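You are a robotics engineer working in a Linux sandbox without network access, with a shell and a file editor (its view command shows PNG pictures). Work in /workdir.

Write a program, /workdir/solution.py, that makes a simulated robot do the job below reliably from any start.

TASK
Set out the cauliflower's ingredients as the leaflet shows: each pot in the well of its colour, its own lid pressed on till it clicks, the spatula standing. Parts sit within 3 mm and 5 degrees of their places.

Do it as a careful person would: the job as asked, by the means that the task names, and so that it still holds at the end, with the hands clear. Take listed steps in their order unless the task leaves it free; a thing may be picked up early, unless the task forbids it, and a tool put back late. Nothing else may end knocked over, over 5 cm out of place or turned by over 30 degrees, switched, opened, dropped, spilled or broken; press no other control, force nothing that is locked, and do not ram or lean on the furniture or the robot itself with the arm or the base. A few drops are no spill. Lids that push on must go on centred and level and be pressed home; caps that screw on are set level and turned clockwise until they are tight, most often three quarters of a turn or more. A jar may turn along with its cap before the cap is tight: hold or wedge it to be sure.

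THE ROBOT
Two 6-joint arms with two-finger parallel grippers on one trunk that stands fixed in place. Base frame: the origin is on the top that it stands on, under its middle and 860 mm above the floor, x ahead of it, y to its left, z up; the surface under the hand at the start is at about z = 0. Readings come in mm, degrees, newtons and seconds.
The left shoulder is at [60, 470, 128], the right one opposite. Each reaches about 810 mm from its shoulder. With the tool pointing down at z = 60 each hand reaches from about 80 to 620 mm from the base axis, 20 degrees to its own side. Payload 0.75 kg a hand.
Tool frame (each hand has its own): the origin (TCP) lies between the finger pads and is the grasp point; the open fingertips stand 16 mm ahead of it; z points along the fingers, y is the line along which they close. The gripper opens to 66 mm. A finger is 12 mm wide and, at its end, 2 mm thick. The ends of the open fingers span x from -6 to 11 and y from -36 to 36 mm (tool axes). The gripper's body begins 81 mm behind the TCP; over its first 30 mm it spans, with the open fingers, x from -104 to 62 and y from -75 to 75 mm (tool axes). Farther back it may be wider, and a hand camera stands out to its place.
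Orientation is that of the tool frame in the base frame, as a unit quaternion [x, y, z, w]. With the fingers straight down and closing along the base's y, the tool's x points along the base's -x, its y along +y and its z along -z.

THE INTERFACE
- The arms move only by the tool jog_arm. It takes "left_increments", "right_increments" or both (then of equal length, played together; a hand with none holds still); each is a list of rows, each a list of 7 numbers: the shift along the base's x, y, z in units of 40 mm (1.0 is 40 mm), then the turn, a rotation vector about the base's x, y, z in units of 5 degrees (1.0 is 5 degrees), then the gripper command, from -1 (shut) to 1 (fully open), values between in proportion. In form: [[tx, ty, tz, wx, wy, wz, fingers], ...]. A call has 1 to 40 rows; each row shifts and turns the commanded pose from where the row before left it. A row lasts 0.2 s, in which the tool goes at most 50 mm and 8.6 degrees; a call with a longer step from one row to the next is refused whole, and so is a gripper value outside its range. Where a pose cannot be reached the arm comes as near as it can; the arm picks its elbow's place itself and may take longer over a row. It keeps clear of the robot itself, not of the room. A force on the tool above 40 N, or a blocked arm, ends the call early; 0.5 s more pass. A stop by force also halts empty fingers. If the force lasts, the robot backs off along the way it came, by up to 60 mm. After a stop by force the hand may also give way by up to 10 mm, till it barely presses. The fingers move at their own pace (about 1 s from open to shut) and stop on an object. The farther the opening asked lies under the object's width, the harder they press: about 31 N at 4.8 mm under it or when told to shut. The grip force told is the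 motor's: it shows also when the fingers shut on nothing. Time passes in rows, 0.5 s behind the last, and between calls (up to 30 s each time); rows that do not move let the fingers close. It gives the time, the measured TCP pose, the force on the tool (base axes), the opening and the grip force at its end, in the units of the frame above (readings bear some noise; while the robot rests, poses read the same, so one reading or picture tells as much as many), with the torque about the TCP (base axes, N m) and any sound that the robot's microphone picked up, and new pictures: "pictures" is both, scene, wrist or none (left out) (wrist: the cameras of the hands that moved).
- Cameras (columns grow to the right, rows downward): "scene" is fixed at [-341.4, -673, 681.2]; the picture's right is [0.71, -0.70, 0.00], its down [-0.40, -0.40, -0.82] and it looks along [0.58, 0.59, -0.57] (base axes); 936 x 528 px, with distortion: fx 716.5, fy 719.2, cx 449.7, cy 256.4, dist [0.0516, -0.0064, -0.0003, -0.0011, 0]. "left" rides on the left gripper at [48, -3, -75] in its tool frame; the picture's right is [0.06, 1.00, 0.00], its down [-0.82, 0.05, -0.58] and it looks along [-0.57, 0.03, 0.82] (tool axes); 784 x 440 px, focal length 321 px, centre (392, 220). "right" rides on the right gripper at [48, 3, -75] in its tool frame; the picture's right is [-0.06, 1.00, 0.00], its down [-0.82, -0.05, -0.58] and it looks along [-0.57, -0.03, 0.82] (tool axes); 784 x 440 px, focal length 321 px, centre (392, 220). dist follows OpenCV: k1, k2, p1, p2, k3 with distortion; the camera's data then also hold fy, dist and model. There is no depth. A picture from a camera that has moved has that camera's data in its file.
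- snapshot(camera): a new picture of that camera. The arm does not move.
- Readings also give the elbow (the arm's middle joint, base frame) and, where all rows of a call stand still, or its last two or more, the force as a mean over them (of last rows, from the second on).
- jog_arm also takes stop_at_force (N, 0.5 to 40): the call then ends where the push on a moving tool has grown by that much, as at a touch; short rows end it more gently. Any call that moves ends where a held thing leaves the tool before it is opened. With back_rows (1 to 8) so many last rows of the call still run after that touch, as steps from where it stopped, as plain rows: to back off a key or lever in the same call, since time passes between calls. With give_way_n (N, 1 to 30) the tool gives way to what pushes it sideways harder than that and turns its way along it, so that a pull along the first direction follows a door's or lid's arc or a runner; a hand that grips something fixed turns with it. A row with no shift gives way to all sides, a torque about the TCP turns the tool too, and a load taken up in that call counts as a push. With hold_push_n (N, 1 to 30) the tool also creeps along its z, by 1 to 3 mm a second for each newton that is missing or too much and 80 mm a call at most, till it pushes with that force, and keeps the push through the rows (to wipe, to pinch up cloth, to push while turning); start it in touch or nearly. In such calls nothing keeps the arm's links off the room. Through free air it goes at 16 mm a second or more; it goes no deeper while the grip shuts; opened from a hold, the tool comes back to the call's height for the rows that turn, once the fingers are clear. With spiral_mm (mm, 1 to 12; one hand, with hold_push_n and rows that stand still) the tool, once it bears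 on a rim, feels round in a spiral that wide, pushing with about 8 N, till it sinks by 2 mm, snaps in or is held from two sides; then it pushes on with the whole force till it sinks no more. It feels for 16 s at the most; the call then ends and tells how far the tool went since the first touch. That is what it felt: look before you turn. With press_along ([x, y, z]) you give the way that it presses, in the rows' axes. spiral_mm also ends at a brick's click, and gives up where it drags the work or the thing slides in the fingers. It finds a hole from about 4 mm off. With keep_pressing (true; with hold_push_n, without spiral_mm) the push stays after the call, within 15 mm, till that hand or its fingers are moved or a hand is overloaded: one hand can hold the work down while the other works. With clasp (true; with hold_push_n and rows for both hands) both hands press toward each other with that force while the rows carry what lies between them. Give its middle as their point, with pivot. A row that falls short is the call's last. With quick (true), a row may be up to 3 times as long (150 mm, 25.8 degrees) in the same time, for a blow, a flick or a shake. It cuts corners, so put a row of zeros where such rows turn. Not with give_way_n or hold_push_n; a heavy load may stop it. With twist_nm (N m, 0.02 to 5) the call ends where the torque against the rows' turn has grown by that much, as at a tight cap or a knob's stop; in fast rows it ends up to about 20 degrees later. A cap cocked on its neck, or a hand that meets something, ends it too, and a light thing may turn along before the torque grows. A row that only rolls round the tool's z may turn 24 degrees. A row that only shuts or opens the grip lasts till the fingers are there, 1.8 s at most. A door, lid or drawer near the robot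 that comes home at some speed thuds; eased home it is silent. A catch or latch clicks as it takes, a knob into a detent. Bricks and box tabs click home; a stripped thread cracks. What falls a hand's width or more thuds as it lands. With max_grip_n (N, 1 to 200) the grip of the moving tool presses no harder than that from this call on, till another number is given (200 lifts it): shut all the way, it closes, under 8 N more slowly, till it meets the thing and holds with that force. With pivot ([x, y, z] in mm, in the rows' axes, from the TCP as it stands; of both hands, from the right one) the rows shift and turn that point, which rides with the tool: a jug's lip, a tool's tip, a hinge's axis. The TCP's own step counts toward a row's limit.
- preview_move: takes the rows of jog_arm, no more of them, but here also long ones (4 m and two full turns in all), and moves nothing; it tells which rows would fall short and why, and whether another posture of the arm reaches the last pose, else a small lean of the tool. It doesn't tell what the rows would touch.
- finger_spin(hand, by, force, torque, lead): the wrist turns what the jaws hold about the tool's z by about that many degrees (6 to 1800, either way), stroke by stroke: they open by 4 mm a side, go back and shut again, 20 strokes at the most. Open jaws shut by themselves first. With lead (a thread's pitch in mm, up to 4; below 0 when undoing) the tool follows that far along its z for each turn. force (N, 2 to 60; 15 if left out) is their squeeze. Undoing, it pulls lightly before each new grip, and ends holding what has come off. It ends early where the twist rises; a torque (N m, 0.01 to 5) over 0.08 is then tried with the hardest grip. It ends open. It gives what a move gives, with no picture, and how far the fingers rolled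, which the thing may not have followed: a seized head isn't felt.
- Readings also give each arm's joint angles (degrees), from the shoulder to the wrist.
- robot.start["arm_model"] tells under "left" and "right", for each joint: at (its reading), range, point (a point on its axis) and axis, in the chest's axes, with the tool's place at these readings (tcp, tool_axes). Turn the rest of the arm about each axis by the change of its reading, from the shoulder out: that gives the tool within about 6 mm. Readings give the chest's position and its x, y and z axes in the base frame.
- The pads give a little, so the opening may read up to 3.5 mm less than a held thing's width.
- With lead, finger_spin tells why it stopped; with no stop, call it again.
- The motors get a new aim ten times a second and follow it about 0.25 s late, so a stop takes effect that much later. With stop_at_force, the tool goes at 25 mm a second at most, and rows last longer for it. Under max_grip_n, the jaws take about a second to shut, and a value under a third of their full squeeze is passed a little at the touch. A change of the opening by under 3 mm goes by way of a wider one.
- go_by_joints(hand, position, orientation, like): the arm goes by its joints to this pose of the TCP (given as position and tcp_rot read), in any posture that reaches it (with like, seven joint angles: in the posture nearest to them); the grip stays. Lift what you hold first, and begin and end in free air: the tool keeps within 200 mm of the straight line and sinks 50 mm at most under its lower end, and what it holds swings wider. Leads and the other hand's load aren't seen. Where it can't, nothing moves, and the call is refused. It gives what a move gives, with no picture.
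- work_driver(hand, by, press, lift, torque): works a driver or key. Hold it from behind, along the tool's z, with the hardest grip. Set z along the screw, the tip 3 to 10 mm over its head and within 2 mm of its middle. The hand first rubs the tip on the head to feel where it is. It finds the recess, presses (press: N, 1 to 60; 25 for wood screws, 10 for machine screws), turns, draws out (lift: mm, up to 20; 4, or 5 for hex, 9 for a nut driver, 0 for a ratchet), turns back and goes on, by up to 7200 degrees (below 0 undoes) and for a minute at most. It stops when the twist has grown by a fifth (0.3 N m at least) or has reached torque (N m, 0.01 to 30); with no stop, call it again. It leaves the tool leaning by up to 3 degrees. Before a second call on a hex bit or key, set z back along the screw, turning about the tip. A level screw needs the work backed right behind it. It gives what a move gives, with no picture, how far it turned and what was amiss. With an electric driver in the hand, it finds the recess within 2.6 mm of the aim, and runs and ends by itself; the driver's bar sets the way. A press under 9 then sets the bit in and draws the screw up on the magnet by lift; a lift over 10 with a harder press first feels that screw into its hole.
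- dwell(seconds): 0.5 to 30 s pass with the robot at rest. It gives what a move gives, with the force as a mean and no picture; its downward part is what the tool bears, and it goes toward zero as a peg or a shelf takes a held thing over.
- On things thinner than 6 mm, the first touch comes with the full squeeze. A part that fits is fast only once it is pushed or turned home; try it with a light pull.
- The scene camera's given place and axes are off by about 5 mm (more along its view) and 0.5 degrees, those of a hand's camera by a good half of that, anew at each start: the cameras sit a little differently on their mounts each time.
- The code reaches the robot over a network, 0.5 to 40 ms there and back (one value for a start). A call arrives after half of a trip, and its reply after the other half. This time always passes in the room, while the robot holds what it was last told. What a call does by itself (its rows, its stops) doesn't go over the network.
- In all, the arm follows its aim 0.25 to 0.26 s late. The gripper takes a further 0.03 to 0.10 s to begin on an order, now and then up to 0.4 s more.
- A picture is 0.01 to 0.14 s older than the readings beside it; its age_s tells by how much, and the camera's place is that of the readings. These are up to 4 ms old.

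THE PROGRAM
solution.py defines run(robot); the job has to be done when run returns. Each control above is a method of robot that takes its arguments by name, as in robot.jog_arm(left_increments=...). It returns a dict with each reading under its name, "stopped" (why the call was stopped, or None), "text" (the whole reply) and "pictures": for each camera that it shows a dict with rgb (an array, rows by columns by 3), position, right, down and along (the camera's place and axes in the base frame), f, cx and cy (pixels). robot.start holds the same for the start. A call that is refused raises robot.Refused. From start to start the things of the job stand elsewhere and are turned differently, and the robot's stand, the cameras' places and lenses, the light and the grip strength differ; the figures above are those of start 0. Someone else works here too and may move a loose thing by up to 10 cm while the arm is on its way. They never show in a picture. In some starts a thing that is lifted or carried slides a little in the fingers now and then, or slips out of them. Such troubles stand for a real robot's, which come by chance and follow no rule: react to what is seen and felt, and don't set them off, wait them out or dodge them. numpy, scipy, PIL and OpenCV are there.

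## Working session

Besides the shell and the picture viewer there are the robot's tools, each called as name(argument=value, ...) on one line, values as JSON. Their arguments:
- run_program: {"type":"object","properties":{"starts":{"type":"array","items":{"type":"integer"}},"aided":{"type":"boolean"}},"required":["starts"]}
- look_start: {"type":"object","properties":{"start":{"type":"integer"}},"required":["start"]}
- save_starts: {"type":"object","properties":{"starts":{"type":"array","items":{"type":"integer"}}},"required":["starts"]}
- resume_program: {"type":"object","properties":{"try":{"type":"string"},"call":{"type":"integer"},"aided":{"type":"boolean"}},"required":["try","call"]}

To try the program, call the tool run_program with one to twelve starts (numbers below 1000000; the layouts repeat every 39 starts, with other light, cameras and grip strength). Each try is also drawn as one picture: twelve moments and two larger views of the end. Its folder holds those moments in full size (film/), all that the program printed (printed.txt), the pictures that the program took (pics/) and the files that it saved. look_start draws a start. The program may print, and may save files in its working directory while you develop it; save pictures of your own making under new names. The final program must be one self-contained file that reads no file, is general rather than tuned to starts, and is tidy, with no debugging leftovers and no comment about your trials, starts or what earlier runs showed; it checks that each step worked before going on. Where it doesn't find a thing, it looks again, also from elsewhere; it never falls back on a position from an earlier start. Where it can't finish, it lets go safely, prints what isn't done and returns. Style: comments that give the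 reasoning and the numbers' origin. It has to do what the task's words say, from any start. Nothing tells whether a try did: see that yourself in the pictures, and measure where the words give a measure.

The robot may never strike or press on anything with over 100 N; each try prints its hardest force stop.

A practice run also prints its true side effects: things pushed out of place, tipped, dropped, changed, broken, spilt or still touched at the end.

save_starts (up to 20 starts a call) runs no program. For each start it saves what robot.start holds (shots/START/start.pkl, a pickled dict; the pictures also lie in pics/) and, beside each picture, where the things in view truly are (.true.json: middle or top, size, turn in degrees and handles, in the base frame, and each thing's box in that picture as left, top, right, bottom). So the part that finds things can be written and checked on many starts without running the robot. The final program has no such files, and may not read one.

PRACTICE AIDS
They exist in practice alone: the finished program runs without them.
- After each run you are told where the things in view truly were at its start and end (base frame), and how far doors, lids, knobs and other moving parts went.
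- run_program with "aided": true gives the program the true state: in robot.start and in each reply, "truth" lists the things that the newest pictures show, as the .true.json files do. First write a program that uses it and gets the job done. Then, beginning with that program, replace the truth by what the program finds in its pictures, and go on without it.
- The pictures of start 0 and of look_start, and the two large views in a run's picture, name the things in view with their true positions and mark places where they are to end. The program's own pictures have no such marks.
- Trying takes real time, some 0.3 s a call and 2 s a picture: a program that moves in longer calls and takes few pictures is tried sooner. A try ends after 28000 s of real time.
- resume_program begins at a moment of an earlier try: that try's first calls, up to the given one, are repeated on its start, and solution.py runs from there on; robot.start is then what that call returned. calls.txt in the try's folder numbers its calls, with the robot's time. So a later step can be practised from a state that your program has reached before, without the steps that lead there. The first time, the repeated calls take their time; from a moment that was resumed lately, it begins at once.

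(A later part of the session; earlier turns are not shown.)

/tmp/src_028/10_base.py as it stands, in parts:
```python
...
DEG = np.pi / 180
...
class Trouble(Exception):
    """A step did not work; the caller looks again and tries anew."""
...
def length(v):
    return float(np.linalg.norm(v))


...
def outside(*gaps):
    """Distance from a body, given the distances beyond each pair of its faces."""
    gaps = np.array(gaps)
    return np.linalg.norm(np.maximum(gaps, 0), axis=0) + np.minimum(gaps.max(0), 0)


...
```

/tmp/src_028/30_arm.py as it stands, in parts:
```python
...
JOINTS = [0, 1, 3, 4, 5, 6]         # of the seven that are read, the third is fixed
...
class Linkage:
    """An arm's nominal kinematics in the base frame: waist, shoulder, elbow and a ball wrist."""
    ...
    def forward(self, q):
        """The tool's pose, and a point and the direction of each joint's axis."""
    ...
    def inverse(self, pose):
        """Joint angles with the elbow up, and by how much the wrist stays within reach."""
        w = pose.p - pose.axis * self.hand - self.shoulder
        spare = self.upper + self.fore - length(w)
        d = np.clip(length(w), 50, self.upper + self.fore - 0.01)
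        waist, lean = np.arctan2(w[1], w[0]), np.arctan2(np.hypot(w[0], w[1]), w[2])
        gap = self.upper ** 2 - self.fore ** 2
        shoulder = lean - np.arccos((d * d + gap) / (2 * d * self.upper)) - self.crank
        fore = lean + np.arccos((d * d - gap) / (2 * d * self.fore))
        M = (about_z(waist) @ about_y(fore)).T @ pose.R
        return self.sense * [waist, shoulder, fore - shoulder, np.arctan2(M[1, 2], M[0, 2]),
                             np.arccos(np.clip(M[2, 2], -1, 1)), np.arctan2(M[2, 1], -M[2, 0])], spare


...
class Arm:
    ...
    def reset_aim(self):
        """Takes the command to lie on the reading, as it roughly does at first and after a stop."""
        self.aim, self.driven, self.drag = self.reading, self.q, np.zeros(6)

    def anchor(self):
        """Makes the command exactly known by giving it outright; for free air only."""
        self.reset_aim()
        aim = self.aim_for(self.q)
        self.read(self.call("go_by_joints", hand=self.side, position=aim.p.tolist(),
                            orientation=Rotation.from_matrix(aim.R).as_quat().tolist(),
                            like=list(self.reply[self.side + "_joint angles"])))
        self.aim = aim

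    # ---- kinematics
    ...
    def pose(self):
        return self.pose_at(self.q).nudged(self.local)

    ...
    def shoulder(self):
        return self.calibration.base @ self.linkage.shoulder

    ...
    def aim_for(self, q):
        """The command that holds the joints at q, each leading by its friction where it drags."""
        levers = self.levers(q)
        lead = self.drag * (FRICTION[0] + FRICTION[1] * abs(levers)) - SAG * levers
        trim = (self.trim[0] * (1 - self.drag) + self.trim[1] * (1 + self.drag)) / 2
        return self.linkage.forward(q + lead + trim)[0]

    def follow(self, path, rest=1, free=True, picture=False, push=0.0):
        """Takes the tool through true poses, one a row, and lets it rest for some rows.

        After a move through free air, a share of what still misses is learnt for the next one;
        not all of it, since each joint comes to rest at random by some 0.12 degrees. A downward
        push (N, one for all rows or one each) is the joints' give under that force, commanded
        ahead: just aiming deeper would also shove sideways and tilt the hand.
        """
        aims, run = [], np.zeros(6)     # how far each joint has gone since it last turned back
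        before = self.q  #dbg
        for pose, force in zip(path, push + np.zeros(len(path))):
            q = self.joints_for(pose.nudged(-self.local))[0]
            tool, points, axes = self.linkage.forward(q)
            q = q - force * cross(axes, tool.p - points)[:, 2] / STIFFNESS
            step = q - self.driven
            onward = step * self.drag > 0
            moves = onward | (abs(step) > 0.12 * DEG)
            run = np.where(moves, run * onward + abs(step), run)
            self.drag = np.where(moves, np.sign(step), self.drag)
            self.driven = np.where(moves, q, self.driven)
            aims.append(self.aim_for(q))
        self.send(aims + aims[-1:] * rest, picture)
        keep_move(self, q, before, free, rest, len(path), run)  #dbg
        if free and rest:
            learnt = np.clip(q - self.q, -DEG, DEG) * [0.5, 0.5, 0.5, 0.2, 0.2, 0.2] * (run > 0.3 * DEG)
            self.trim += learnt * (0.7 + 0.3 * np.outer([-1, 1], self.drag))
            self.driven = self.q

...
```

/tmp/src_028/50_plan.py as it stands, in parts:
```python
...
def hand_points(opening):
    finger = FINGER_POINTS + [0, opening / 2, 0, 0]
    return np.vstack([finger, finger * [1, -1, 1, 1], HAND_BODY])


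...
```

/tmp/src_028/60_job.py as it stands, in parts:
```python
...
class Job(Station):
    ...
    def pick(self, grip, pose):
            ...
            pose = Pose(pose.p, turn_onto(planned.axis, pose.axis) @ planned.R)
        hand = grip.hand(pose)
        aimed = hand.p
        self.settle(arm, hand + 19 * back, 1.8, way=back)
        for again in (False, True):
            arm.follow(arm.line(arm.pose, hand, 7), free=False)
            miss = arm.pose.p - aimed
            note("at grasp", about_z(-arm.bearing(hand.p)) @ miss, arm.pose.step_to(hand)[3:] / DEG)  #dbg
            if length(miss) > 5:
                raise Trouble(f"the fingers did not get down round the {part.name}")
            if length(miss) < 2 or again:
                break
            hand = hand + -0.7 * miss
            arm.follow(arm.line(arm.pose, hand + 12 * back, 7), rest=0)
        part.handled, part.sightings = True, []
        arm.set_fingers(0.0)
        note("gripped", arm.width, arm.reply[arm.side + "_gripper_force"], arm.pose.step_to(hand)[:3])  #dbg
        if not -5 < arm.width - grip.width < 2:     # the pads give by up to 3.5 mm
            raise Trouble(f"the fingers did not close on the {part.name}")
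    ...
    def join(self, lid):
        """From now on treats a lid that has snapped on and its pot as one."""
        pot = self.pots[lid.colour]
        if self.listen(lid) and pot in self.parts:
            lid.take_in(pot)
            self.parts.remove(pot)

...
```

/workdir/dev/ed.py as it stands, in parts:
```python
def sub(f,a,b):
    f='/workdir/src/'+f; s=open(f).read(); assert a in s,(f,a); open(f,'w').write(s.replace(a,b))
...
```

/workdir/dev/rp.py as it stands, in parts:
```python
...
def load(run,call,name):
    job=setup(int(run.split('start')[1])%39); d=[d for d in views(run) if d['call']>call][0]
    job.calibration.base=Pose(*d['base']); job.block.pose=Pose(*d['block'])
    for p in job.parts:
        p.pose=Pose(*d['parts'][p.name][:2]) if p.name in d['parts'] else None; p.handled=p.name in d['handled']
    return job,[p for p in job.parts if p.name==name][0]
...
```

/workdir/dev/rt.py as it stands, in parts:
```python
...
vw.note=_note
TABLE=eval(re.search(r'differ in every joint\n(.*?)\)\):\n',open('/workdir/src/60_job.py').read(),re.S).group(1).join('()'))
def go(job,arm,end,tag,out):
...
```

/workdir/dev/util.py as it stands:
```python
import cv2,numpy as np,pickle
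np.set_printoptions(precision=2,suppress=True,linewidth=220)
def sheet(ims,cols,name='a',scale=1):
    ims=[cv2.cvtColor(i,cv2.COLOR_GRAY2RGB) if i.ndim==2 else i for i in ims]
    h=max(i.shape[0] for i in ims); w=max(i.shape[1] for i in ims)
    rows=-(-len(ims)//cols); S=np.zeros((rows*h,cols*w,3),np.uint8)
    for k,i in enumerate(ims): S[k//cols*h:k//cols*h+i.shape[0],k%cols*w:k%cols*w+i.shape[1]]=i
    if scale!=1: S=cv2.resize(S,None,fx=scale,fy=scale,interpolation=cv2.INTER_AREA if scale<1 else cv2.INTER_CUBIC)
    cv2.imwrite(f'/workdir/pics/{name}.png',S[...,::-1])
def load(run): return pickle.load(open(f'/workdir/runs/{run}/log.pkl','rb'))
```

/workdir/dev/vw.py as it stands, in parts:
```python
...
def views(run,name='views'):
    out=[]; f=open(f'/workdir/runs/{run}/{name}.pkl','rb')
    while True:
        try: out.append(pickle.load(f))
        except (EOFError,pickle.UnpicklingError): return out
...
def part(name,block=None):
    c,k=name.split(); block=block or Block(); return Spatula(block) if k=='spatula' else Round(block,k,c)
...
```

```bash
cd /workdir && grep -n -E "^\[(34[2-9]|35[0-9]|36[0-9]|37[0-9]|38[0-6]) " runs/028_start103/notes.txt | cut -c1-170; echo ....; grep -E "^\[(5[1-9][0-9]|6[0-3][0-9]) " runs/028_start103/notes.txt | grep -v -E "route|>> \['every|would fall" | cut -c1-190 | head -50; grep -E "^(350|357|368|376)\b" runs/028_start103/calls.txt | cut -c1-300
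```

```text
566:[342 1227s] hover orange pot 0.08 [ 0.43 2.9 -1.59] [-0.2 -0.98 -0.06]
567:[342 1227s] TROUBLE the orange pot is no longer where it was
568:[346 1232s] route 0.00 14
569:[347 1236s] search orange pot 0 None
570:[347 1236s] route 0.00 13
571:[348 1240s] search orange pot 0 None
572:[348 1240s] route 0.00 9
573:[349 1244s] search orange pot 0 None
574:[349 1244s] route 0.00 15
575:[350 1250s] >> ['stopped in row 18 (left hand): the arm was blocked; the commanded pose is now the measured one']
576:[350 1250s] TROUBLE the left arm fell short: stopped in row 18 (left hand): the arm was blocked; the commanded pose is now the measured one
577:[353 1253s] route 0.00 8
578:[354 1256s] search orange pot 0 None
579:[354 1256s] route 0.00 13
580:[355 1260s] search orange pot 0 None
581:[355 1260s] route 0.00 9
582:[356 1263s] search orange pot 0 None
583:[356 1263s] route 0.00 15
584:[357 1269s] >> ['stopped in row 18 (left hand): the arm was blocked; the commanded pose is now the measured one']
585:[357 1269s] TROUBLE the left arm fell short: stopped in row 18 (left hand): the arm was blocked; the commanded pose is now the measured one
586:[360 1272s] route 0.00 8
587:[361 1275s] search orange pot 0 None
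588:[361 1275s] route 0.00 13
589:[362 1279s] search orange pot 0 None
590:[362 1279s] route 0.00 9
591:[363 1283s] search orange pot 0 None
592:[363 1283s] route 0.00 15
593:[364 1289s] >> ['stopped in row 18 (left hand): the arm was blocked; the commanded pose is now the measured one']
594:[364 1289s] TROUBLE the left arm fell short: stopped in row 18 (left hand): the arm was blocked; the commanded pose is now the measured one
595:[367 1292s] route 0.03 14
596:[368 1296s] >> ['stopped in row 16 (left hand): the arm was blocked; the commanded pose is now the measured one']
597:[368 1296s] TROUBLE the left arm fell short: stopped in row 16 (left hand): the arm was blocked; the commanded pose is now the measured one
598:[371 1299s] route 0.41 13
599:[372 1304s] >> ['stopped in row 15 (left hand): the arm was blocked; the commanded pose is now the measured one']
600:[372 1304s] TROUBLE the left arm fell short: stopped in row 15 (left hand): the arm was blocked; the commanded pose is now the measured one
601:[375 1306s] route 0.02 13
602:[376 1311s] >> ['stopped in row 15 (left hand): the arm was blocked; the commanded pose is now the measured one']
603:[376 1311s] TROUBLE the left arm fell short: stopped in row 15 (left hand): the arm was blocked; the commanded pose is now the measured one
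604:[379 1314s] route 0.41 11
605:[380 1317s] locate green pot 0.56 4 [ 69.26 377.36 31.3 ] [0. 0. 1.] 0.81
606:[380 1317s] plan green pot left 24.00 [ 68.78 377.19 49.83] [ 0.38 0.14 -0.91] [-40.13 -74.5 70.53] [ 0.11 -0.39 -0.91] True
607:[380 1317s] route 0.00 12
608:[381 1321s] hover green pot 0.70 [-0.38 -0.29 -0.37] [0. 0. 1.]
609:[382 1323s] settle [-17.79 1.72 -13.66]
610:[383 1325s] settle [-16.03 2.23 -12.27]
611:[384 1327s] settle [-14.06 1.09 -12.15]
612:[385 1328s] at grasp [-5.04 -0.95 -5.25] [ 0.19 -0.49 0.51]
613:[385 1328s] TROUBLE the fingers did not get down round the green pot
....
[510 1609s] check red lid 1 0.80 1.05 0.95 [ 0.55 -0.89 0.45] [0.44 0.84]
[511 1612s] locate blue lid 0.92 3 [-149.22 -309.8 9.98] [-0.15 -0.01 0.99] 0.47
[512 1617s] locate blue lid 0.92 4 [-149.18 -309.64 10.11] [-0.14 -0. 0.99] 0.47
[527 1617s] plan blue lid right 0.00 [-148.07 -308.41 24.93] [ 0.14 0. -0.99] [-38.25 78.03 88.5 ] [-0. -0. -1.] True
[528 1624s] hover blue lid 0.85 [-0.13 -0.08 -0.46] [-0.18 -0.01 0.98]
[529 1626s] settle [-0.82 0.26 0.29]
[530 1628s] at grasp [4.51 0.28 3.61] [-0.25 0.79 -0.86]
[530 1628s] TROUBLE the fingers did not get down round the blue lid
[535 1636s] locate blue lid 0.92 4 [-149.13 -309.7 9.97] [-0.15 -0.02 0.99] 0.47
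[536 1640s] locate blue lid 0.89 4 [-149.16 -309.58 9.74] [-0.14 0. 0.99] 0.46
[538 1651s] check blue pot 1 0.73 1.44 2.02 [0.04 1.1 1.88] [ 1.73 -1.04]
[553 1651s] plan blue lid right 0.00 [-147.94 -308.39 24.56] [ 0.14 -0. -0.99] [-40. 78.5 88.5] [-0. -0. -1.] True
[555 1660s] hover blue lid 0.86 [-0.3 -0. -0.01] [-0.18 -0.01 0.98]
[556 1661s] settle [ 0.55 0.29 -0.19]
[557 1663s] at grasp [6.79 0.55 3.93] [-0.63 1.14 -1.48]
[557 1663s] TROUBLE the fingers did not get down round the blue lid
[562 1671s] locate blue lid 0.89 4 [-149.15 -309.54 9.73] [-0.14 -0. 0.99] 0.47
[563 1676s] locate blue lid 0.89 4 [-149.15 -309.55 9.75] [-0.14 0. 0.99] 0.47
[565 1687s] check blue pot 1 0.73 1.43 1.90 [0.05 1.08 1.89] [ 1.56 -1.09]
[580 1687s] plan blue lid right -8.00 [-146.27 -308.69 24.22] [ 0.01 -0.02 -1. ] [-35. 75. 87.91] [-0.14 0. -0.99] True
[582 1695s] hover blue lid 0.85 [-0.17 -0.26 0.27] [-0.16 -0. 0.99]
[583 1697s] settle [0.04 1.02 0.45]
[584 1698s] at grasp [6.19 0.4 3.61] [-0.76 0.83 -0.23]
[584 1698s] TROUBLE the fingers did not get down round the blue lid
[589 1706s] locate blue lid 0.86 4 [-149.13 -309.6 9.81] [-0.14 0. 0.99] 0.47
[590 1712s] locate blue lid 0.89 4 [-149.12 -309.67 9.87] [-0.15 0. 0.99] 0.47
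[592 1722s] check blue pot 1 0.74 1.40 1.89 [0.12 1.07 1.9 ] [ 1.59 -1.02]
[607 1722s] plan blue lid right 0.00 [-147.93 -308.51 24.7 ] [ 0.15 -0. -0.99] [-36.97 76.75 88.5 ] [-0. -0. -1.] True
[609 1731s] hover blue lid 0.88 [-0.16 -0.18 0.05] [-0.17 -0.01 0.99]
[610 1732s] settle [0.25 0.63 0.75]
[611 1734s] at grasp [ 7.02 -0.01 3.52] [-0.74 1.01 -0.96]
[611 1734s] TROUBLE the fingers did not get down round the blue lid
[616 1742s] locate blue lid 0.88 4 [-149.13 -309.72 9.79] [-0.14 0.01 0.99] 0.47
[617 1746s] locate blue lid 0.89 4 [-149.25 -309.69 9.92] [-0.14 -0. 0.99] 0.47
[619 1757s] check blue pot 1 0.73 1.58 1.82 [0.02 1.15 2.1 ] [ 1.13 -1.43]
[636 1757s] plan blue lid right -8.00 [-146.3 -308.78 24.37] [ 0. -0.02 -1. ] [-43.53 78.53 87.91] [ 0.1 -0.1 -0.99] True
[638 1765s] hover blue lid 0.93 [-0.17 -0.03 0.55] [-0.16 0. 0.99]
[639 1767s] settle [ 0.11 -0.17 -0.46]
350 1249.8 s jog_arm
357 1269.3 s jog_arm
368 1296.1 s jog_arm
376 1310.8 s jog_arm
```

View /workdir/runs/028_start103/film.png

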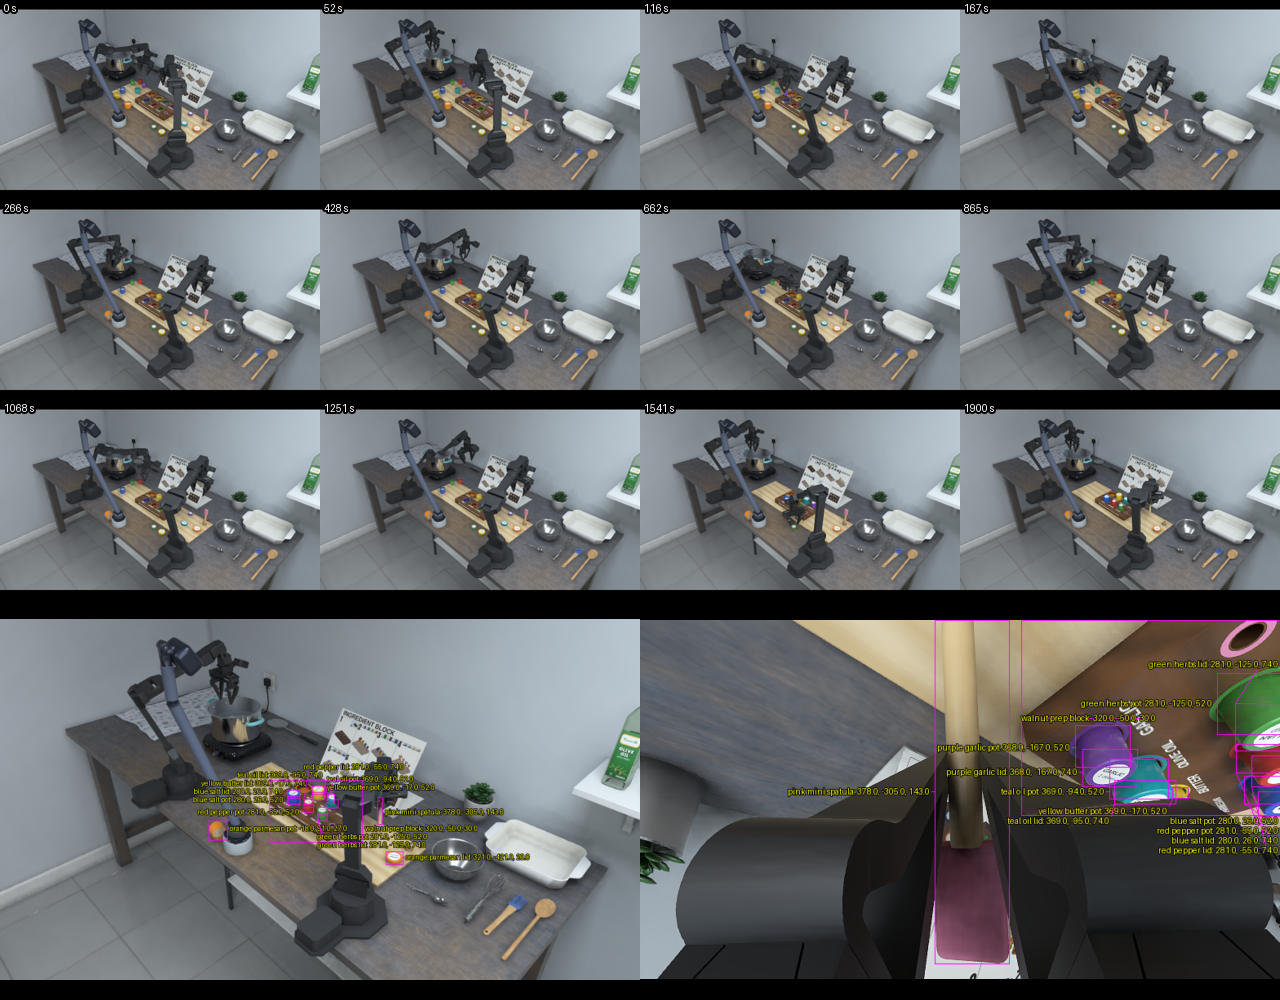

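```bash
cd /workdir && python3 - <<'E'
import sys; sys.path.insert(0,'dev')
from vw import *
np.set_printoptions(precision=2,suppress=True,linewidth=200)
M=views('028_start103','moves')
for m in M:
    c=m['call']
    if m['side']=='left' and m['rest'] and (c in (98,100,102,104,140,180,220,260,300,330,340) or 346<=c<=396 and c%1==0): print(c,int(m['t']),m['goal']/DEG,'miss',(m['goal']-m['q'])/DEG,'trim',m['trim'].mean(0)[:3]/DEG)
print()
for m in M:
    c=m['call']
    if c in (528,529,530,555,556,557,582,583,584,638,639,640,641,642,643): print(c,m['side'],int(m['t']),m['goal']/DEG,'miss',(m['goal']-m['q'])/DEG)
E
grep -E "^\[(6[4-7][0-9]) " runs/028_start103/notes.txt | grep -v -E "route|>> \['every|would fall" | cut -c1-190 | head -24
```

```text
98 248 [ 75.2   -9.88 106.04   0.47  80.11  -3.75] miss [ 0.12 -0.17 -0.09  0.09  0.09  0.25] trim [-0.14  0.27 -0.05]
100 254 [ 54.21  -7.09  86.93  12.03 103.92  54.37] miss [-0.06 -0.07 -0.04  0.14  0.12 -0.23] trim [-0.06  0.12 -0.02]
102 265 [ 47.5  -19.1  100.26  17.62 108.98  49.63] miss [0.   0.   0.04 0.22 0.27 0.13] trim [-0.05  0.01  0.07]
104 274 [ 36.69 -10.06  89.09   4.72  98.74  64.9 ] miss [-0.08 -0.12  0.01 -0.07  0.12 -0.1 ] trim [-0.05  0.03  0.03]
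140 427 [ 40.33  22.26  44.32   0.48 109.82 -22.21] miss [ 0.17 -0.08  0.24 -0.41 -0.3   0.09] trim [ 0.09 -0.12  0.34]
220 747 [56.2  21.33 65.52  0.42 89.36 -3.3 ] miss [ 0.01 -0.18  0.21  0.12  0.05  0.3 ] trim [-0.13  0.1  -0.12]
330 1180 [ 36.77 -10.06  89.12   4.67  98.69  64.96] miss [ 0.16 -0.15 -0.01 -0.13 -0.04  0.26] trim [ 0.08 -0.07  0.52]
347 1235 [56.17 21.3  65.57  0.42 89.32 -3.34] miss [ -0.52 -35.3   64.36   1.22 -37.59   0.96] trim [-0.05  0.26  0.4 ]
348 1240 [ 51.07  27.7   41.48   0.13 106.65  48.36] miss [  0.4  -21.25  40.29  -0.76 -20.27   0.66] trim [-0.23 -0.09  0.75]
349 1243 [ 69.52  20.44  54.11  10.   108.82  50.05] miss [  0.12 -26.33  52.02  -4.7  -17.39  -7.45] trim [-0.09 -0.44  1.1 ]
354 1255 [56.27 21.46 65.29  0.42 89.45 -3.23] miss [  0.23 -31.64  63.59   0.51 -37.38   2.47] trim [-0.05 -0.79  1.45]
355 1259 [ 51.07  27.75  41.38   0.13 106.69  48.37] miss [ -0.   -20.22  40.18  -0.06 -20.23   0.07] trim [ 0.03 -1.14  1.8 ]
356 1263 [ 69.51  20.46  54.08  10.01 108.83  50.05] miss [  0.09 -25.81  52.    -4.8  -17.38  -7.35] trim [ 0.03 -1.49  2.15]
361 1275 [56.26 21.48 65.26  0.42 89.46 -3.23] miss [  0.17 -30.62  63.66   0.62 -37.45   3.37] trim [ 0.07 -1.84  2.5 ]
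362 1279 [ 51.07  27.78  41.32   0.14 106.72  48.37] miss [ -0.14 -19.5   40.13   0.23 -20.28   0.07] trim [ 0.12 -2.19  2.85]
363 1282 [ 69.51  20.46  54.07  10.01 108.84  50.05] miss [ -0.05 -25.22  51.97  -4.88 -17.27  -7.65] trim [ 0.07 -2.54  3.2 ]
380 1317 [ 23.41 -22.87 131.83   0.73  52.22  -3.9 ] miss [-0.18  4.14 -4.88  0.23  1.81 -0.6 ] trim [ 0.06 -2.89  3.55]
381 1321 [ 37.44  -5.69 126.97 -27.37  44.37  71.15] miss [-0.13  1.44 -4.31 -0.25  1.76 -0.05] trim [-0.01 -2.54  3.2 ]
382 1323 [ 36.32  -2.05 128.54 -29.59  39.36  73.45] miss [-0.06  0.76 -3.87  0.41  1.85 -0.65] trim [-0.05 -2.19  2.85]
383 1325 [ 36.32  -2.05 128.54 -29.59  39.36  73.45] miss [ 0.24  0.74 -3.47 -0.09  1.75  0.15] trim [-0.08 -1.92  2.5 ]
384 1327 [ 36.32  -2.05 128.54 -29.59  39.36  73.45] miss [-0.07  0.25 -2.87  0.11  1.25 -0.05] trim [ 0.01 -1.66  2.15]
385 1328 [ 35.47   0.84 129.37 -31.64  35.8   75.46] miss [-0.02  0.08 -1.24 -0.14  1.08  0.16] trim [-0.01 -1.57  1.8 ]
388 1332 [ 37.37  -6.58 130.01 -27.36  41.74  71.02] miss [-0.14  2.86 -1.27 -0.06  0.84  0.22] trim [-0.01 -1.57  1.8 ]
390 1336 [ 23.47 -22.8  131.97   0.72  52.    -3.86] miss [-0.14  2.96 -1.22  0.32  0.38 -0.16] trim [-0.01 -1.57  1.8 ]
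391 1340 [ 27.6   -1.23 113.49   0.02  63.52  61.08] miss [ 0.09 -0.22 -2.1  -0.19  0.92 -0.02] trim [-0.06 -1.22  1.8 ]
392 1349 [ 27.98   5.12 105.33  -9.84  73.23 -55.6 ] miss [-0.11 -0.22 -2.06  0.07  1.01 -0.1 ] trim [-0.03 -1.3   1.8 ]
394 1359 [ 39.85   2.15 117.51 -27.56  58.92 100.35] miss [-0.14  0.06 -1.92  0.24  1.19 -0.55] trim [-0.07 -1.38  1.45]
395 1361 [ 38.6    4.85 119.63 -28.92  54.17 101.84] miss [ 0.13 -0.   -1.27 -0.11  0.84 -0.16] trim [-0.12 -1.36  1.1 ]
396 1362 [ 38.6    4.85 119.63 -28.92  54.17 101.84] miss [ 0.19  0.05 -1.07 -0.02  0.97  0.04] trim [-0.07 -1.36  0.75]

528 right 1624 [ 56.58 -35.61 152.94 -11.81  58.72  34.6 ] miss [ 0.08 -0.29  0.09 -0.21 -0.07  0.  ]
529 right 1626 [ 57.81 -32.1  157.23 -14.85  49.84  38.68] miss [ 0.13  0.19  0.   -0.34 -0.26  0.08]
530 right 1627 [ 57.17 -27.66 159.32 -16.06  43.35  39.83] miss [-0.35  0.24  0.64  0.63 -0.22  0.13]
555 right 1659 [ 56.59 -35.15 152.75 -11.83  58.81  36.83] miss [-0.22 -0.03 -0.01  0.07 -0.08 -0.57]
556 right 1661 [ 58.48 -31.92 157.15 -15.43  50.04  41.9 ] miss [ 0.08 -0.31  0.15 -0.14  0.04  0.5 ]
557 right 1662 [ 57.84 -27.51 159.25 -16.7   43.58  43.13] miss [-0.27  0.2   0.68  0.8   0.39  0.63]
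582 right 1695 [ 48.12 -29.11 148.86  -5.23  61.78  34.66] miss [-0.21 -0.01 -0.1   0.34  0.11 -0.64]
583 right 1696 [ 48.86 -25.95 152.72  -6.23  53.82  36.14] miss [-0.13  0.37 -0.14 -0.23  0.13  0.24]
584 right 1698 [ 48.77 -22.18 154.84  -6.45  47.94  36.38] miss [-0.14  0.22  0.75  0.14  0.14 -0.02]
638 right 1765 [ 47.77 -28.94 148.72  -4.96  61.96  33.33] miss [-0.03 -0.03  0.03  0.13 -0.14 -0.27]
639 right 1767 [ 49.27 -25.5  152.32  -6.58  54.37  35.98] miss [ 0.06 -0.2   0.02  0.01  0.07 -0.02]
640 right 1768 [ 49.19 -21.77 154.44  -6.82  48.54  36.29] miss [-0.12  0.06  0.58  0.27  0.25 -0.31]
643 right 1772 [ 49.88 -28.92 149.14  -6.45  59.86  36.24] miss [ 0.25 -0.1  -0.5  -0.37  0.29  1.04]
[640 1768s] at grasp [5.07 0.01 2.43] [-0.54 0.74 0. ]
[640 1768s] TROUBLE the fingers did not get down round the blue lid
[645 1777s] locate blue lid 0.89 4 [-149.28 -309.71 9.78] [-0.14 -0. 0.99] 0.47
[646 1782s] locate blue lid 0.88 4 [-149.36 -309.73 9.93] [-0.14 0. 0.99] 0.47
[648 1792s] check blue pot 1 0.75 1.53 1.86 [0.05 1.12 2.03] [ 1.28 -1.34]
[665 1792s] plan blue lid right 24.00 [-150.19 -309.73 24.93] [-0.27 0. -0.96] [-40.33 73.77 88.97] [ 0.11 0.39 -0.91] True
[667 1806s] hover blue lid 0.81 [-0.09 0.13 0.28] [-0.15 0.02 0.99]
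[668 1807s] settle [-0.34 -1.1 -0.22]
[669 1809s] at grasp [ 0.98 -1.16 0.17] [-0.26 0.49 -0.38]
[670 1810s] gripped 43.50 24.30 [-0.37 0.28 0.16]
[672 1819s] hold 0.84 [1.43 0.04 6.16] moved [ 0.2 0.03 -0.67] 0.93 43.50
[673 1821s] settle [-0.97 1.15 0.33]
[674 1823s] settle [-1.78 0.38 -1. ]
[675 1824s] settle [-0.69 1.69 -0.31]
[676 1826s] >> ['heard: snap']
[676 1826s] lower 0 2N [ 0.04 -0.17 0.24] [0. 0.01] [-0.6 -1.8 7. ]
[679 1830s] check blue lid 1 0.82 0.50 0.12 [0.28 0.14 0.41] [ 0.08 -0.09]
```

```bash
cd /workdir && cat > dev/foot.py <<'E'
"""foot.py: posture flips, and grasp misses against the hand's room from the arm's own foot"""
import sys,re,os; sys.path.insert(0,'/workdir/dev')
from vw import *
np.set_printoptions(precision=1,suppress=True,linewidth=200)
S=pickle.load(open('/workdir/shots/0/start.pkl','rb')); L={s:Linkage(S,s) for s in('left','right')}
print('limits',L['left'].limits.T/DEG,'crank',L['left'].crank/DEG,L['left'].upper,L['left'].fore)
for m in views('028_start103','moves'):
    if 341<=m['call']<=349: print(m['call'],'goal',m['goal']/DEG,'q',m['q']/DEG,'before',m['before']/DEG,'cmd',m['cmd']/DEG)
G=[]; lo=[]
for run in sorted(os.listdir('/workdir/runs')):
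    if run[:3]<'016' or not os.path.exists(f'/workdir/runs/{run}/moves.pkl'): continue
    M={m['call']:m for m in views(run,'moves')}
    big=[c for c,m in M.items() if m['rest'] and m['free'] and abs(m['goal']-m['q']).max()>6*DEG]
    if big: print('big',run,big[:6],(M[big[0]]['goal']-M[big[0]]['q'])/DEG)
    lo+=[(m['q'][2]/DEG,m['goal'][2]/DEG,run,c) for c,m in M.items()]
    name=None
    for l in open(f'/workdir/runs/{run}/notes.txt'):
        if '] hover' in l: name=' '.join(l.split()[3:5]); first=True
        g=re.match(r'\[(\d+) \d+s\] at grasp \[(.*?)\]',l)
        if g and int(g[1]) in M and first:
            first=False; m=M[int(g[1])]; miss=np.array(g[2].split(),float); lk=L[m['side']]; pose=lk.forward(m['goal'])[0]
            P=hand_points(56); x,y,z=(pose@P[:,:3]).T; r=np.hypot(x-lk.shoulder[0],y-lk.shoulder[1])
            c=[(outside(r-R,z-T)-P[:,3]).min() for R,T in((116,89),(65,178))]
            G.append((min(c),length(miss),run,m['call'],name,miss,np.array(c),m['goal'][2]/DEG))
print('lowest elbows',[(round(a),round(b),r,c) for a,b,r,c in sorted(lo) if r!='028_start103'][:10])
c=np.array([g[0] for g in G]); e=np.array([g[1] for g in G])
for a,b in((-40,-10),(-10,0),(0,10),(10,20),(20,40),(40,999)):
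    k=(c>=a)&(c<b); print(a,b,k.sum(),'>5:',(e[k]>5).sum(),'>3:',(e[k]>3).sum())
for g in sorted(G,key=lambda g:g[0]):
    if g[0]<12 or g[1]>4.5: print(*g[2:7],'elbow %.0f'%g[7])
E
python3 dev/foot.py 2>&1 | cut -c1-220 | head -110
```

```text
limits [[-175. -104.    2. -175. -105. -175.]
 [ 175.   70.  178.  175.  126.  175.]] crank 11.223053725077568 305.89491659718703 300.05114564020585
341 goal [54.7 27.4 63.6  0.4 85.2 -3.2] q [54.8 27.4 63.7  0.5 85.2 -3.4] before [ 13.3 -22.3  92.5   0.3 106.5   9.8] cmd [54.9 26.8 63.1  0.7 84.9 -3.7]
342 goal [ 72.5  55.7  33.8 -43.2 106.5 -30.2] q [ 72.6  54.4  34.  -43.  106.3 -30.3] before [54.8 27.4 63.7  0.5 85.2 -3.4] cmd [ 72.3  53.1  34.2 -42.9 106.  -29.8]
345 goal [ 74.4  62.4  11.9 -47.4 117.6 -40. ] q [ 74.2  60.6  15.3 -46.4 116.1 -38.7] before [ 72.6  54.4  33.9 -43.  106.4 -30.4] cmd [ 74.5  59.9  11.9 -47.4 117.1 -40.1]
347 goal [56.2 21.3 65.6  0.4 89.3 -3.3] q [ 56.7  56.6   1.2  -0.8 126.9  -4.3] before [ 74.2  59.9  16.1 -45.9 115.6 -38.4] cmd [55.9 19.8 65.8  0.6 88.9 -3. ]
348 goal [ 51.1  27.7  41.5   0.1 106.7  48.4] q [ 50.7  49.    1.2   0.9 126.9  47.7] before [ 56.7  56.6   1.2  -0.8 126.9  -4.3] cmd [ 50.6  25.6  42.3   0.2 106.   48.9]
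349 goal [ 69.5  20.4  54.1  10.  108.8  50.1] q [ 69.4  46.8   2.1  14.7 126.2  57.5] before [ 50.7  49.    1.2   0.9 126.9  47.7] cmd [ 69.7  18.   55.4  10.4 108.   50.8]
big 028_start103 [347, 348, 349, 354, 355, 356] [ -0.5 -35.3  64.4   1.2 -37.6   1. ]
lowest elbows [(14, 11, '019_start25', 427), (14, 11, '027_start90', 49), (14, 12, '027_start89', 92), (16, 12, '028_start100', 220), (19, 12, '028_start99', 260), (28, 30, '019_start17', 341), (28, 29, '019_start25', 42
-40 -10 12 >5: 3 >3: 4
-10 0 50 >5: 3 >3: 3
0 10 65 >5: 0 >3: 2
10 20 59 >5: 0 >3: 0
20 40 98 >5: 0 >3: 0
40 999 1728 >5: 3 >3: 27
027_start86 384 pink spatula [-1.2 -2.4 -1.2] [-15.3  27.4] elbow 161
023_start5 333 orange lid [ 0.6 -0.2  0.4] [-15.1  17.6] elbow 162
022_start5 252 orange lid [ 0.3  0.1 -0.3] [-15.1  17.7] elbow 162
026_start83 201 orange lid [ 0.6  0.  -0.1] [-14.9  18. ] elbow 162
024_start0 130 green pot [-2.  -0.  -1.6] [  3.4 -13.2] elbow 169
019_start25 335 blue lid [-0.5 -1.2  2.8] [-11.9  19.1] elbow 156
028_start103 557 blue lid [6.8 0.6 3.9] [-11.1  15.4] elbow 159
028_start103 530 blue lid [4.5 0.3 3.6] [-10.8  14.4] elbow 159
020_start25 276 blue lid [ 0.1 -0.   0.8] [-10.8  15.2] elbow 159
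022_start14 366 orange lid [ 0.4  0.5 -0.1] [-10.3  28.4] elbow 148
021_start51 204 orange lid [-0.2 -0.5 -0.1] [-10.1  14.8] elbow 161
028_start103 611 blue lid [ 7.  -0.   3.5] [-10.1  16.7] elbow 159
023_start0 286 yellow lid [-0.7  0.3  0. ] [-9.9 29.1] elbow 157
023_start12 266 orange lid [-0.3  0.8  1.5] [-9.9 14.5] elbow 161
022_start12 337 orange lid [-1.1 -1.2 -0.2] [-9.8 14.5] elbow 161
024_start23 209 yellow lid [0.6 0.3 0.7] [-9.7 15.8] elbow 161
028_start101 295 yellow lid [ 1.2 -0.7  0.2] [-9.6 16.3] elbow 161
027_start90 369 orange lid [-1.4  0.8  0.5] [-9.5 14. ] elbow 161
019_start25 371 blue lid [6.  0.5 3.1] [-9.1  7. ] elbow 160
023_start5 128 green pot [-0.7 -1.7 -1.7] [-4.4 -8.5] elbow 170
028_start105 104 teal pot [-2.   0.2 -0.1] [-5.3 -8.3] elbow 160
027_start89 231 orange lid [-0.6 -0.4  0.2] [-8.2 39.3] elbow 152
026_start77 234 orange lid [ 0.4  0.9 -0.2] [-7.9 22.7] elbow 160
021_start38 215 orange lid [-0.8  0.2  0.4] [-7.9 22.6] elbow 160
024_start11 245 orange lid [-0.9 -1.4 -0.6] [-7.8 39.5] elbow 152
027_start94 52 teal pot [ 0.7 -0.7  1.6] [-6.9 23.7] elbow 162
023_start14 367 orange lid [-0.5 -0.8  0.2] [-6.7 31.7] elbow 147
027_start92 318 orange lid [0.6 1.7 1. ] [-6.7 31.7] elbow 147
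028_start96 120 green pot [-0.1  0.2 -1. ] [-6.7 -3.8] elbow 162
021_start51 284 blue lid [ 0.  -0.9 -0.2] [-6.5 21. ] elbow 157
027_start91 512 green pot [ 0.2 -1.3  0. ] [-6.1 38.5] elbow 154
023_start12 363 blue lid [-0.3  0.6  0.3] [-5.5 20.8] elbow 157
022_start12 425 blue lid [ 0.6 -0.7  0.8] [-5.4 20.6] elbow 157
024_start1 53 purple pot [ 0.   0.2 -0.2] [-4.2 -5. ] elbow 163
028_start104 310 yellow lid [ 0.3 -0.3 -0.1] [-5. 46.] elbow 142
026_start79 53 purple pot [-1.8 -0.8 -0.2] [-4.  -4.8] elbow 163
026_start74 207 yellow lid [ 0.7 -1.2  0.4] [-4.5 27. ] elbow 153
027_start90 443 blue lid [-0.5 -1.4 -0.1] [-4.5 20.1] elbow 157
026_start80 156 teal lid [ 0.5  0.4 -0.1] [-4.4 28.8] elbow 152
019_start18 127 green pot [-0.9 -0.1 -0.5] [-3.9  9.5] elbow 157
028_start103 584 blue lid [6.2 0.4 3.6] [-3.7 30.2] elbow 155
028_start97 282 yellow lid [-0.9 -0.4 -1.1] [-3.6 18.2] elbow 157
020_start26 153 blue pot [-0.2 -0.6  0.1] [-3.5  3.3] elbow 159
021_start40 52 purple pot [-0.1  0.2  0.7] [-3.5 -3.2] elbow 163
021_start58 210 yellow lid [ 0.5 -0.7  0.1] [-3.4 18.2] elbow 157
022_start0 455 red lid [0.4 0.2 0.1] [-2.8 35.3] elbow 154
024_start11 53 purple pot [-0.2  0.3 -0.6] [-2.7 31.9] elbow 150
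023_start0 70 teal pot [0.5 1.6 0.6] [-2.6 11.8] elbow 154
022_start0 67 teal pot [ 0.6  1.2 -0.1] [-2.4 12. ] elbow 154
026_start78 275 red lid [-0.2 -0.1  0.6] [-2.3 35.1] elbow 154
024_start0 281 red lid [ 0.5 -0.3  0.3] [-2.3 35.1] elbow 154
023_start0 433 red lid [-0.3 -1.1  0.5] [-2.3 34.9] elbow 154
026_start78 74 teal pot [ 1.6 -0.1  0.8] [-2.2 12.1] elbow 154
024_start0 71 teal pot [ 1.4 -0.2  0.9] [-2.2 12.2] elbow 154
028_start103 640 blue lid [5.1 0.  2.4] [-2.  30.9] elbow 154
020_start31 215 teal lid [ 0.2 -0.1  0.3] [-1.1 38.6] elbow 151
022_start3 242 teal lid [0.2 0.6 0.7] [-0.6 31.2] elbow 156
028_start103 669 blue lid [ 1.  -1.2  0.2] [-0.6 20.2] elbow 148
026_start72 318 blue lid [-0.7  0.2 -1.3] [-0.5 33.6] elbow 159
028_start104 154 blue pot [-0.  -0.7 -0.1] [-0.4 17.2] elbow 155
019_start25 300 blue lid [-0.3  0.4  2.9] [-0.4 17.7] elbow 156
020_start33 293 blue lid [-1.7 -0.6 -1.1] [-0.1 34. ] elbow 159
020_start26 301 yellow lid [ 1.5  1.3 -1.2] [ 0.6 51.6] elbow 144
019_start25 416 blue lid [ 3.3 -1.7  3. ] [ 0.7 28.3] elbow 152
020_start34 315 red lid [ 1.5  0.3 -0.2] [ 0.9 13.1] elbow 158
016_start12 261 blue lid [0.3 0.5 1.1] [ 1.  33.5] elbow 152
021_start34 271 red lid [ 0.6 -1.  -0.5] [ 1.  13.1] elbow 158
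020_start2 158 teal lid [-0.2 -0.2 -0.7] [ 1.  38.3] elbow 151
028_start105 344 red lid [ 0.   0.1 -0.5] [ 1.2 43.6] elbow 153
026_start73 266 red lid [-0.1 -0.7 -0.5] [ 1.3 13.9] elbow 158
026_start76 162 red pot [-1.4  0.6 -1.9] [1.9 7.9] elbow 156
027_start86 251 purple lid [-0.7 -0.7  0.8] [ 1.9 45.3] elbow 152
019_start37 162 red pot [ 0.6 -0.7  0.2] [1.9 7.9] elbow 156
020_start2 237 red lid [ 0.1 -0.1  0.3] [ 2.5 11.6] elbow 157
019_start34 312 red lid [ 0.8 -0.2  2.8] [ 2.5 47.2] elbow 147
024_start28 190 yellow lid [-0.4  0.1  0. ] [ 2.5 39.3] elbow 159
019_start28 193 yellow lid [ 0.  -0.4  0.4] [ 2.5 39.4] elbow 159
019_start34 282 red lid [-0.4 -1.   2.2] [ 2.7 47.4] elbow 147
017_start19 195 yellow lid [-0.3 -1.1  0.5] [ 2.7 31.3] elbow 152
019_start34 344 red lid [ 0.3 -1.1  3.4] [ 2.8 47.4] elbow 147
026_start80 241 red lid [ 0.1 -0.6  0.1] [ 2.8 11.7] elbow 157
027_start94 234 orange lid [-0.5 -0.9  0.9] [ 3.7 43.7] elbow 157
022_start14 328 orange lid [ 0.1 -0.1 -0.6] [ 3.8 25.4] elbow 147
016_start1 32 purple pot [-0.2  0.2 -0.2] [ 3.8 21.5] elbow 146
024_start14 382 orange lid [-1.1 -1.   0.3] [ 4.  25.5] elbow 147
026_start76 256 yellow lid [ 0.2 -0.8  0.9] [ 4.5 20.1] elbow 155
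019_start22 91 teal pot [ 0.1 -1.   0.7] [ 4.9 22.2] elbow 156
017_start7 30 purple pot [ 1.3 -0.   0.7] [4.9 7.4] elbow 160
028_start100 57 teal pot [ 0.7  0.8 -0.9] [ 5.2 18.8] elbow 157
019_start37 230 yellow lid [ 0.4 -0.3  0.2] [ 5.4 20.9] elbow 155
016_start0 43 teal pot [ 0.6  0.6 -0.1] [ 5.6 26.4] elbow 149
027_start85 36 purple pot [-0.7  0.3  0.1] [6.8 6.1] elbow 160
017_start14 207 orange lid [-0.7 -1.   0.4] [ 6.2 23.9] elbow 147
017_start8 59 teal pot [-0.7  0.7 -0.7] [ 6.5 35.7] elbow 159
```

```bash
cd /workdir && python3 - <<'E'
import sys; sys.path.insert(0,'dev')
from ed import sub
sub('30_arm.py','''        d = np.clip(length(w), 50, self.upper + self.fore - 0.01)
''','''        d = np.clip(length(w), 50, self.upper + self.fore - 5)      # a straight elbow may flip over
''')
sub('30_arm.py','''        """Makes the command exactly known by giving it outright; for free air only."""
        self.reset_aim()
        aim = self.aim_for(self.q)
''','''        """Makes the command exactly known by giving it outright, elbow up; for free air only."""
        self.reset_aim()
        q = self.linkage.inverse(self.reading)[0]
        aim = self.aim_for(q)
''')
sub('30_arm.py','''                            like=list(self.reply[self.side + "_joint angles"])))
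        self.aim = aim
''','''                            like=np.insert(q / DEG, 2, 0).tolist()))
        self.aim, self.driven = aim, q
''')
sub('30_arm.py','''        if free and rest:
            learnt''','''        if free and rest:
            if abs(q - self.q).max() > 8 * DEG:
                raise Trouble(f"the {self.side} arm is not where it was sent")
            learnt''')
sub('60_job.py','''            if length(miss) > 5:
                raise''','''            if length(miss) > 5:
                part.tried += [hand] * 2    # unlike a slip, this would recur at the same pose
                raise''')
E
python3 - <<'E'
import sys,os; sys.path.insert(0,'/workdir/dev')
from vw import *
np.set_printoptions(precision=2,suppress=True,linewidth=200)
worst=0
for k in range(39):
    S=pickle.load(open(f'/workdir/shots/{k}/start.pkl','rb'))
    for s in('left','right'):
        L=Linkage(S,s); q=np.array(S[s+'_joint angles'])[JOINTS]*DEG; assert abs(S[s+'_joint angles'][2])<.2
        worst=max(worst,abs(L.inverse(L.forward(q)[0])[0]-q).max()/DEG)
print('start round trip',worst)
e=[]
for run in ('028_start98','028_start101','027_start91','028_start99','028_start100'):
    for m in views(run,'moves'):
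        L=Linkage(S,m['side']); e.append((abs(L.inverse(L.forward(m['q'])[0])[0]-m['q']).max()/DEG,run,m['call']))
print(sorted(e)[-4:])
for run,c in (('027_start90',49),('027_start89',92),('028_start100',220),('028_start99',260)):
    print(run,[l[:110].strip() for l in open(f'runs/{run}/notes.txt') if l.startswith(tuple(f'[{k} ' for k in range(c-3,c+2)))][-5:])
E
```

```text
start round trip 11.768508407916919
[(np.float64(1.2722218725854067e-13), '027_start91', 38), (np.float64(1.335832966214677e-13), '027_start91', 332), (np.float64(6.461043614911491), '028_start99', 260), (np.float64(10.389506734109457), '028_start100', 220)]
027_start90 ['[46 168s] hover purple pot 0.21 [0.05 1.93 0.62] [ 0. -0. 1.]', '[46 168s] found purple pot 0.66 [-12.03 120.72 74.41] [0.01 0.02 1. ]', '[46 168s] TROUBLE the purple pot is no longer where it was', '[50 173s] route 0.00 22']
027_start89 ['[89 234s] DROPPED yellow pot 15 [ 72.73 63.98 150.49]', '[89 234s] TROUBLE test drop of yellow pot', '[93 238s] route 0.00 6']
028_start100 ['[217 475s] DROPPED blue lid 17 [-21.2 16.22 128.57]', '[217 475s] TROUBLE test drop of blue lid', '[221 480s] route 0.00 5']
028_start99 ['[257 616s] DROPPED green lid 13 [ 111.11 -180.2 128.29]', '[257 616s] TROUBLE test drop of green lid', '[261 620s] route 0.00 10']
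```

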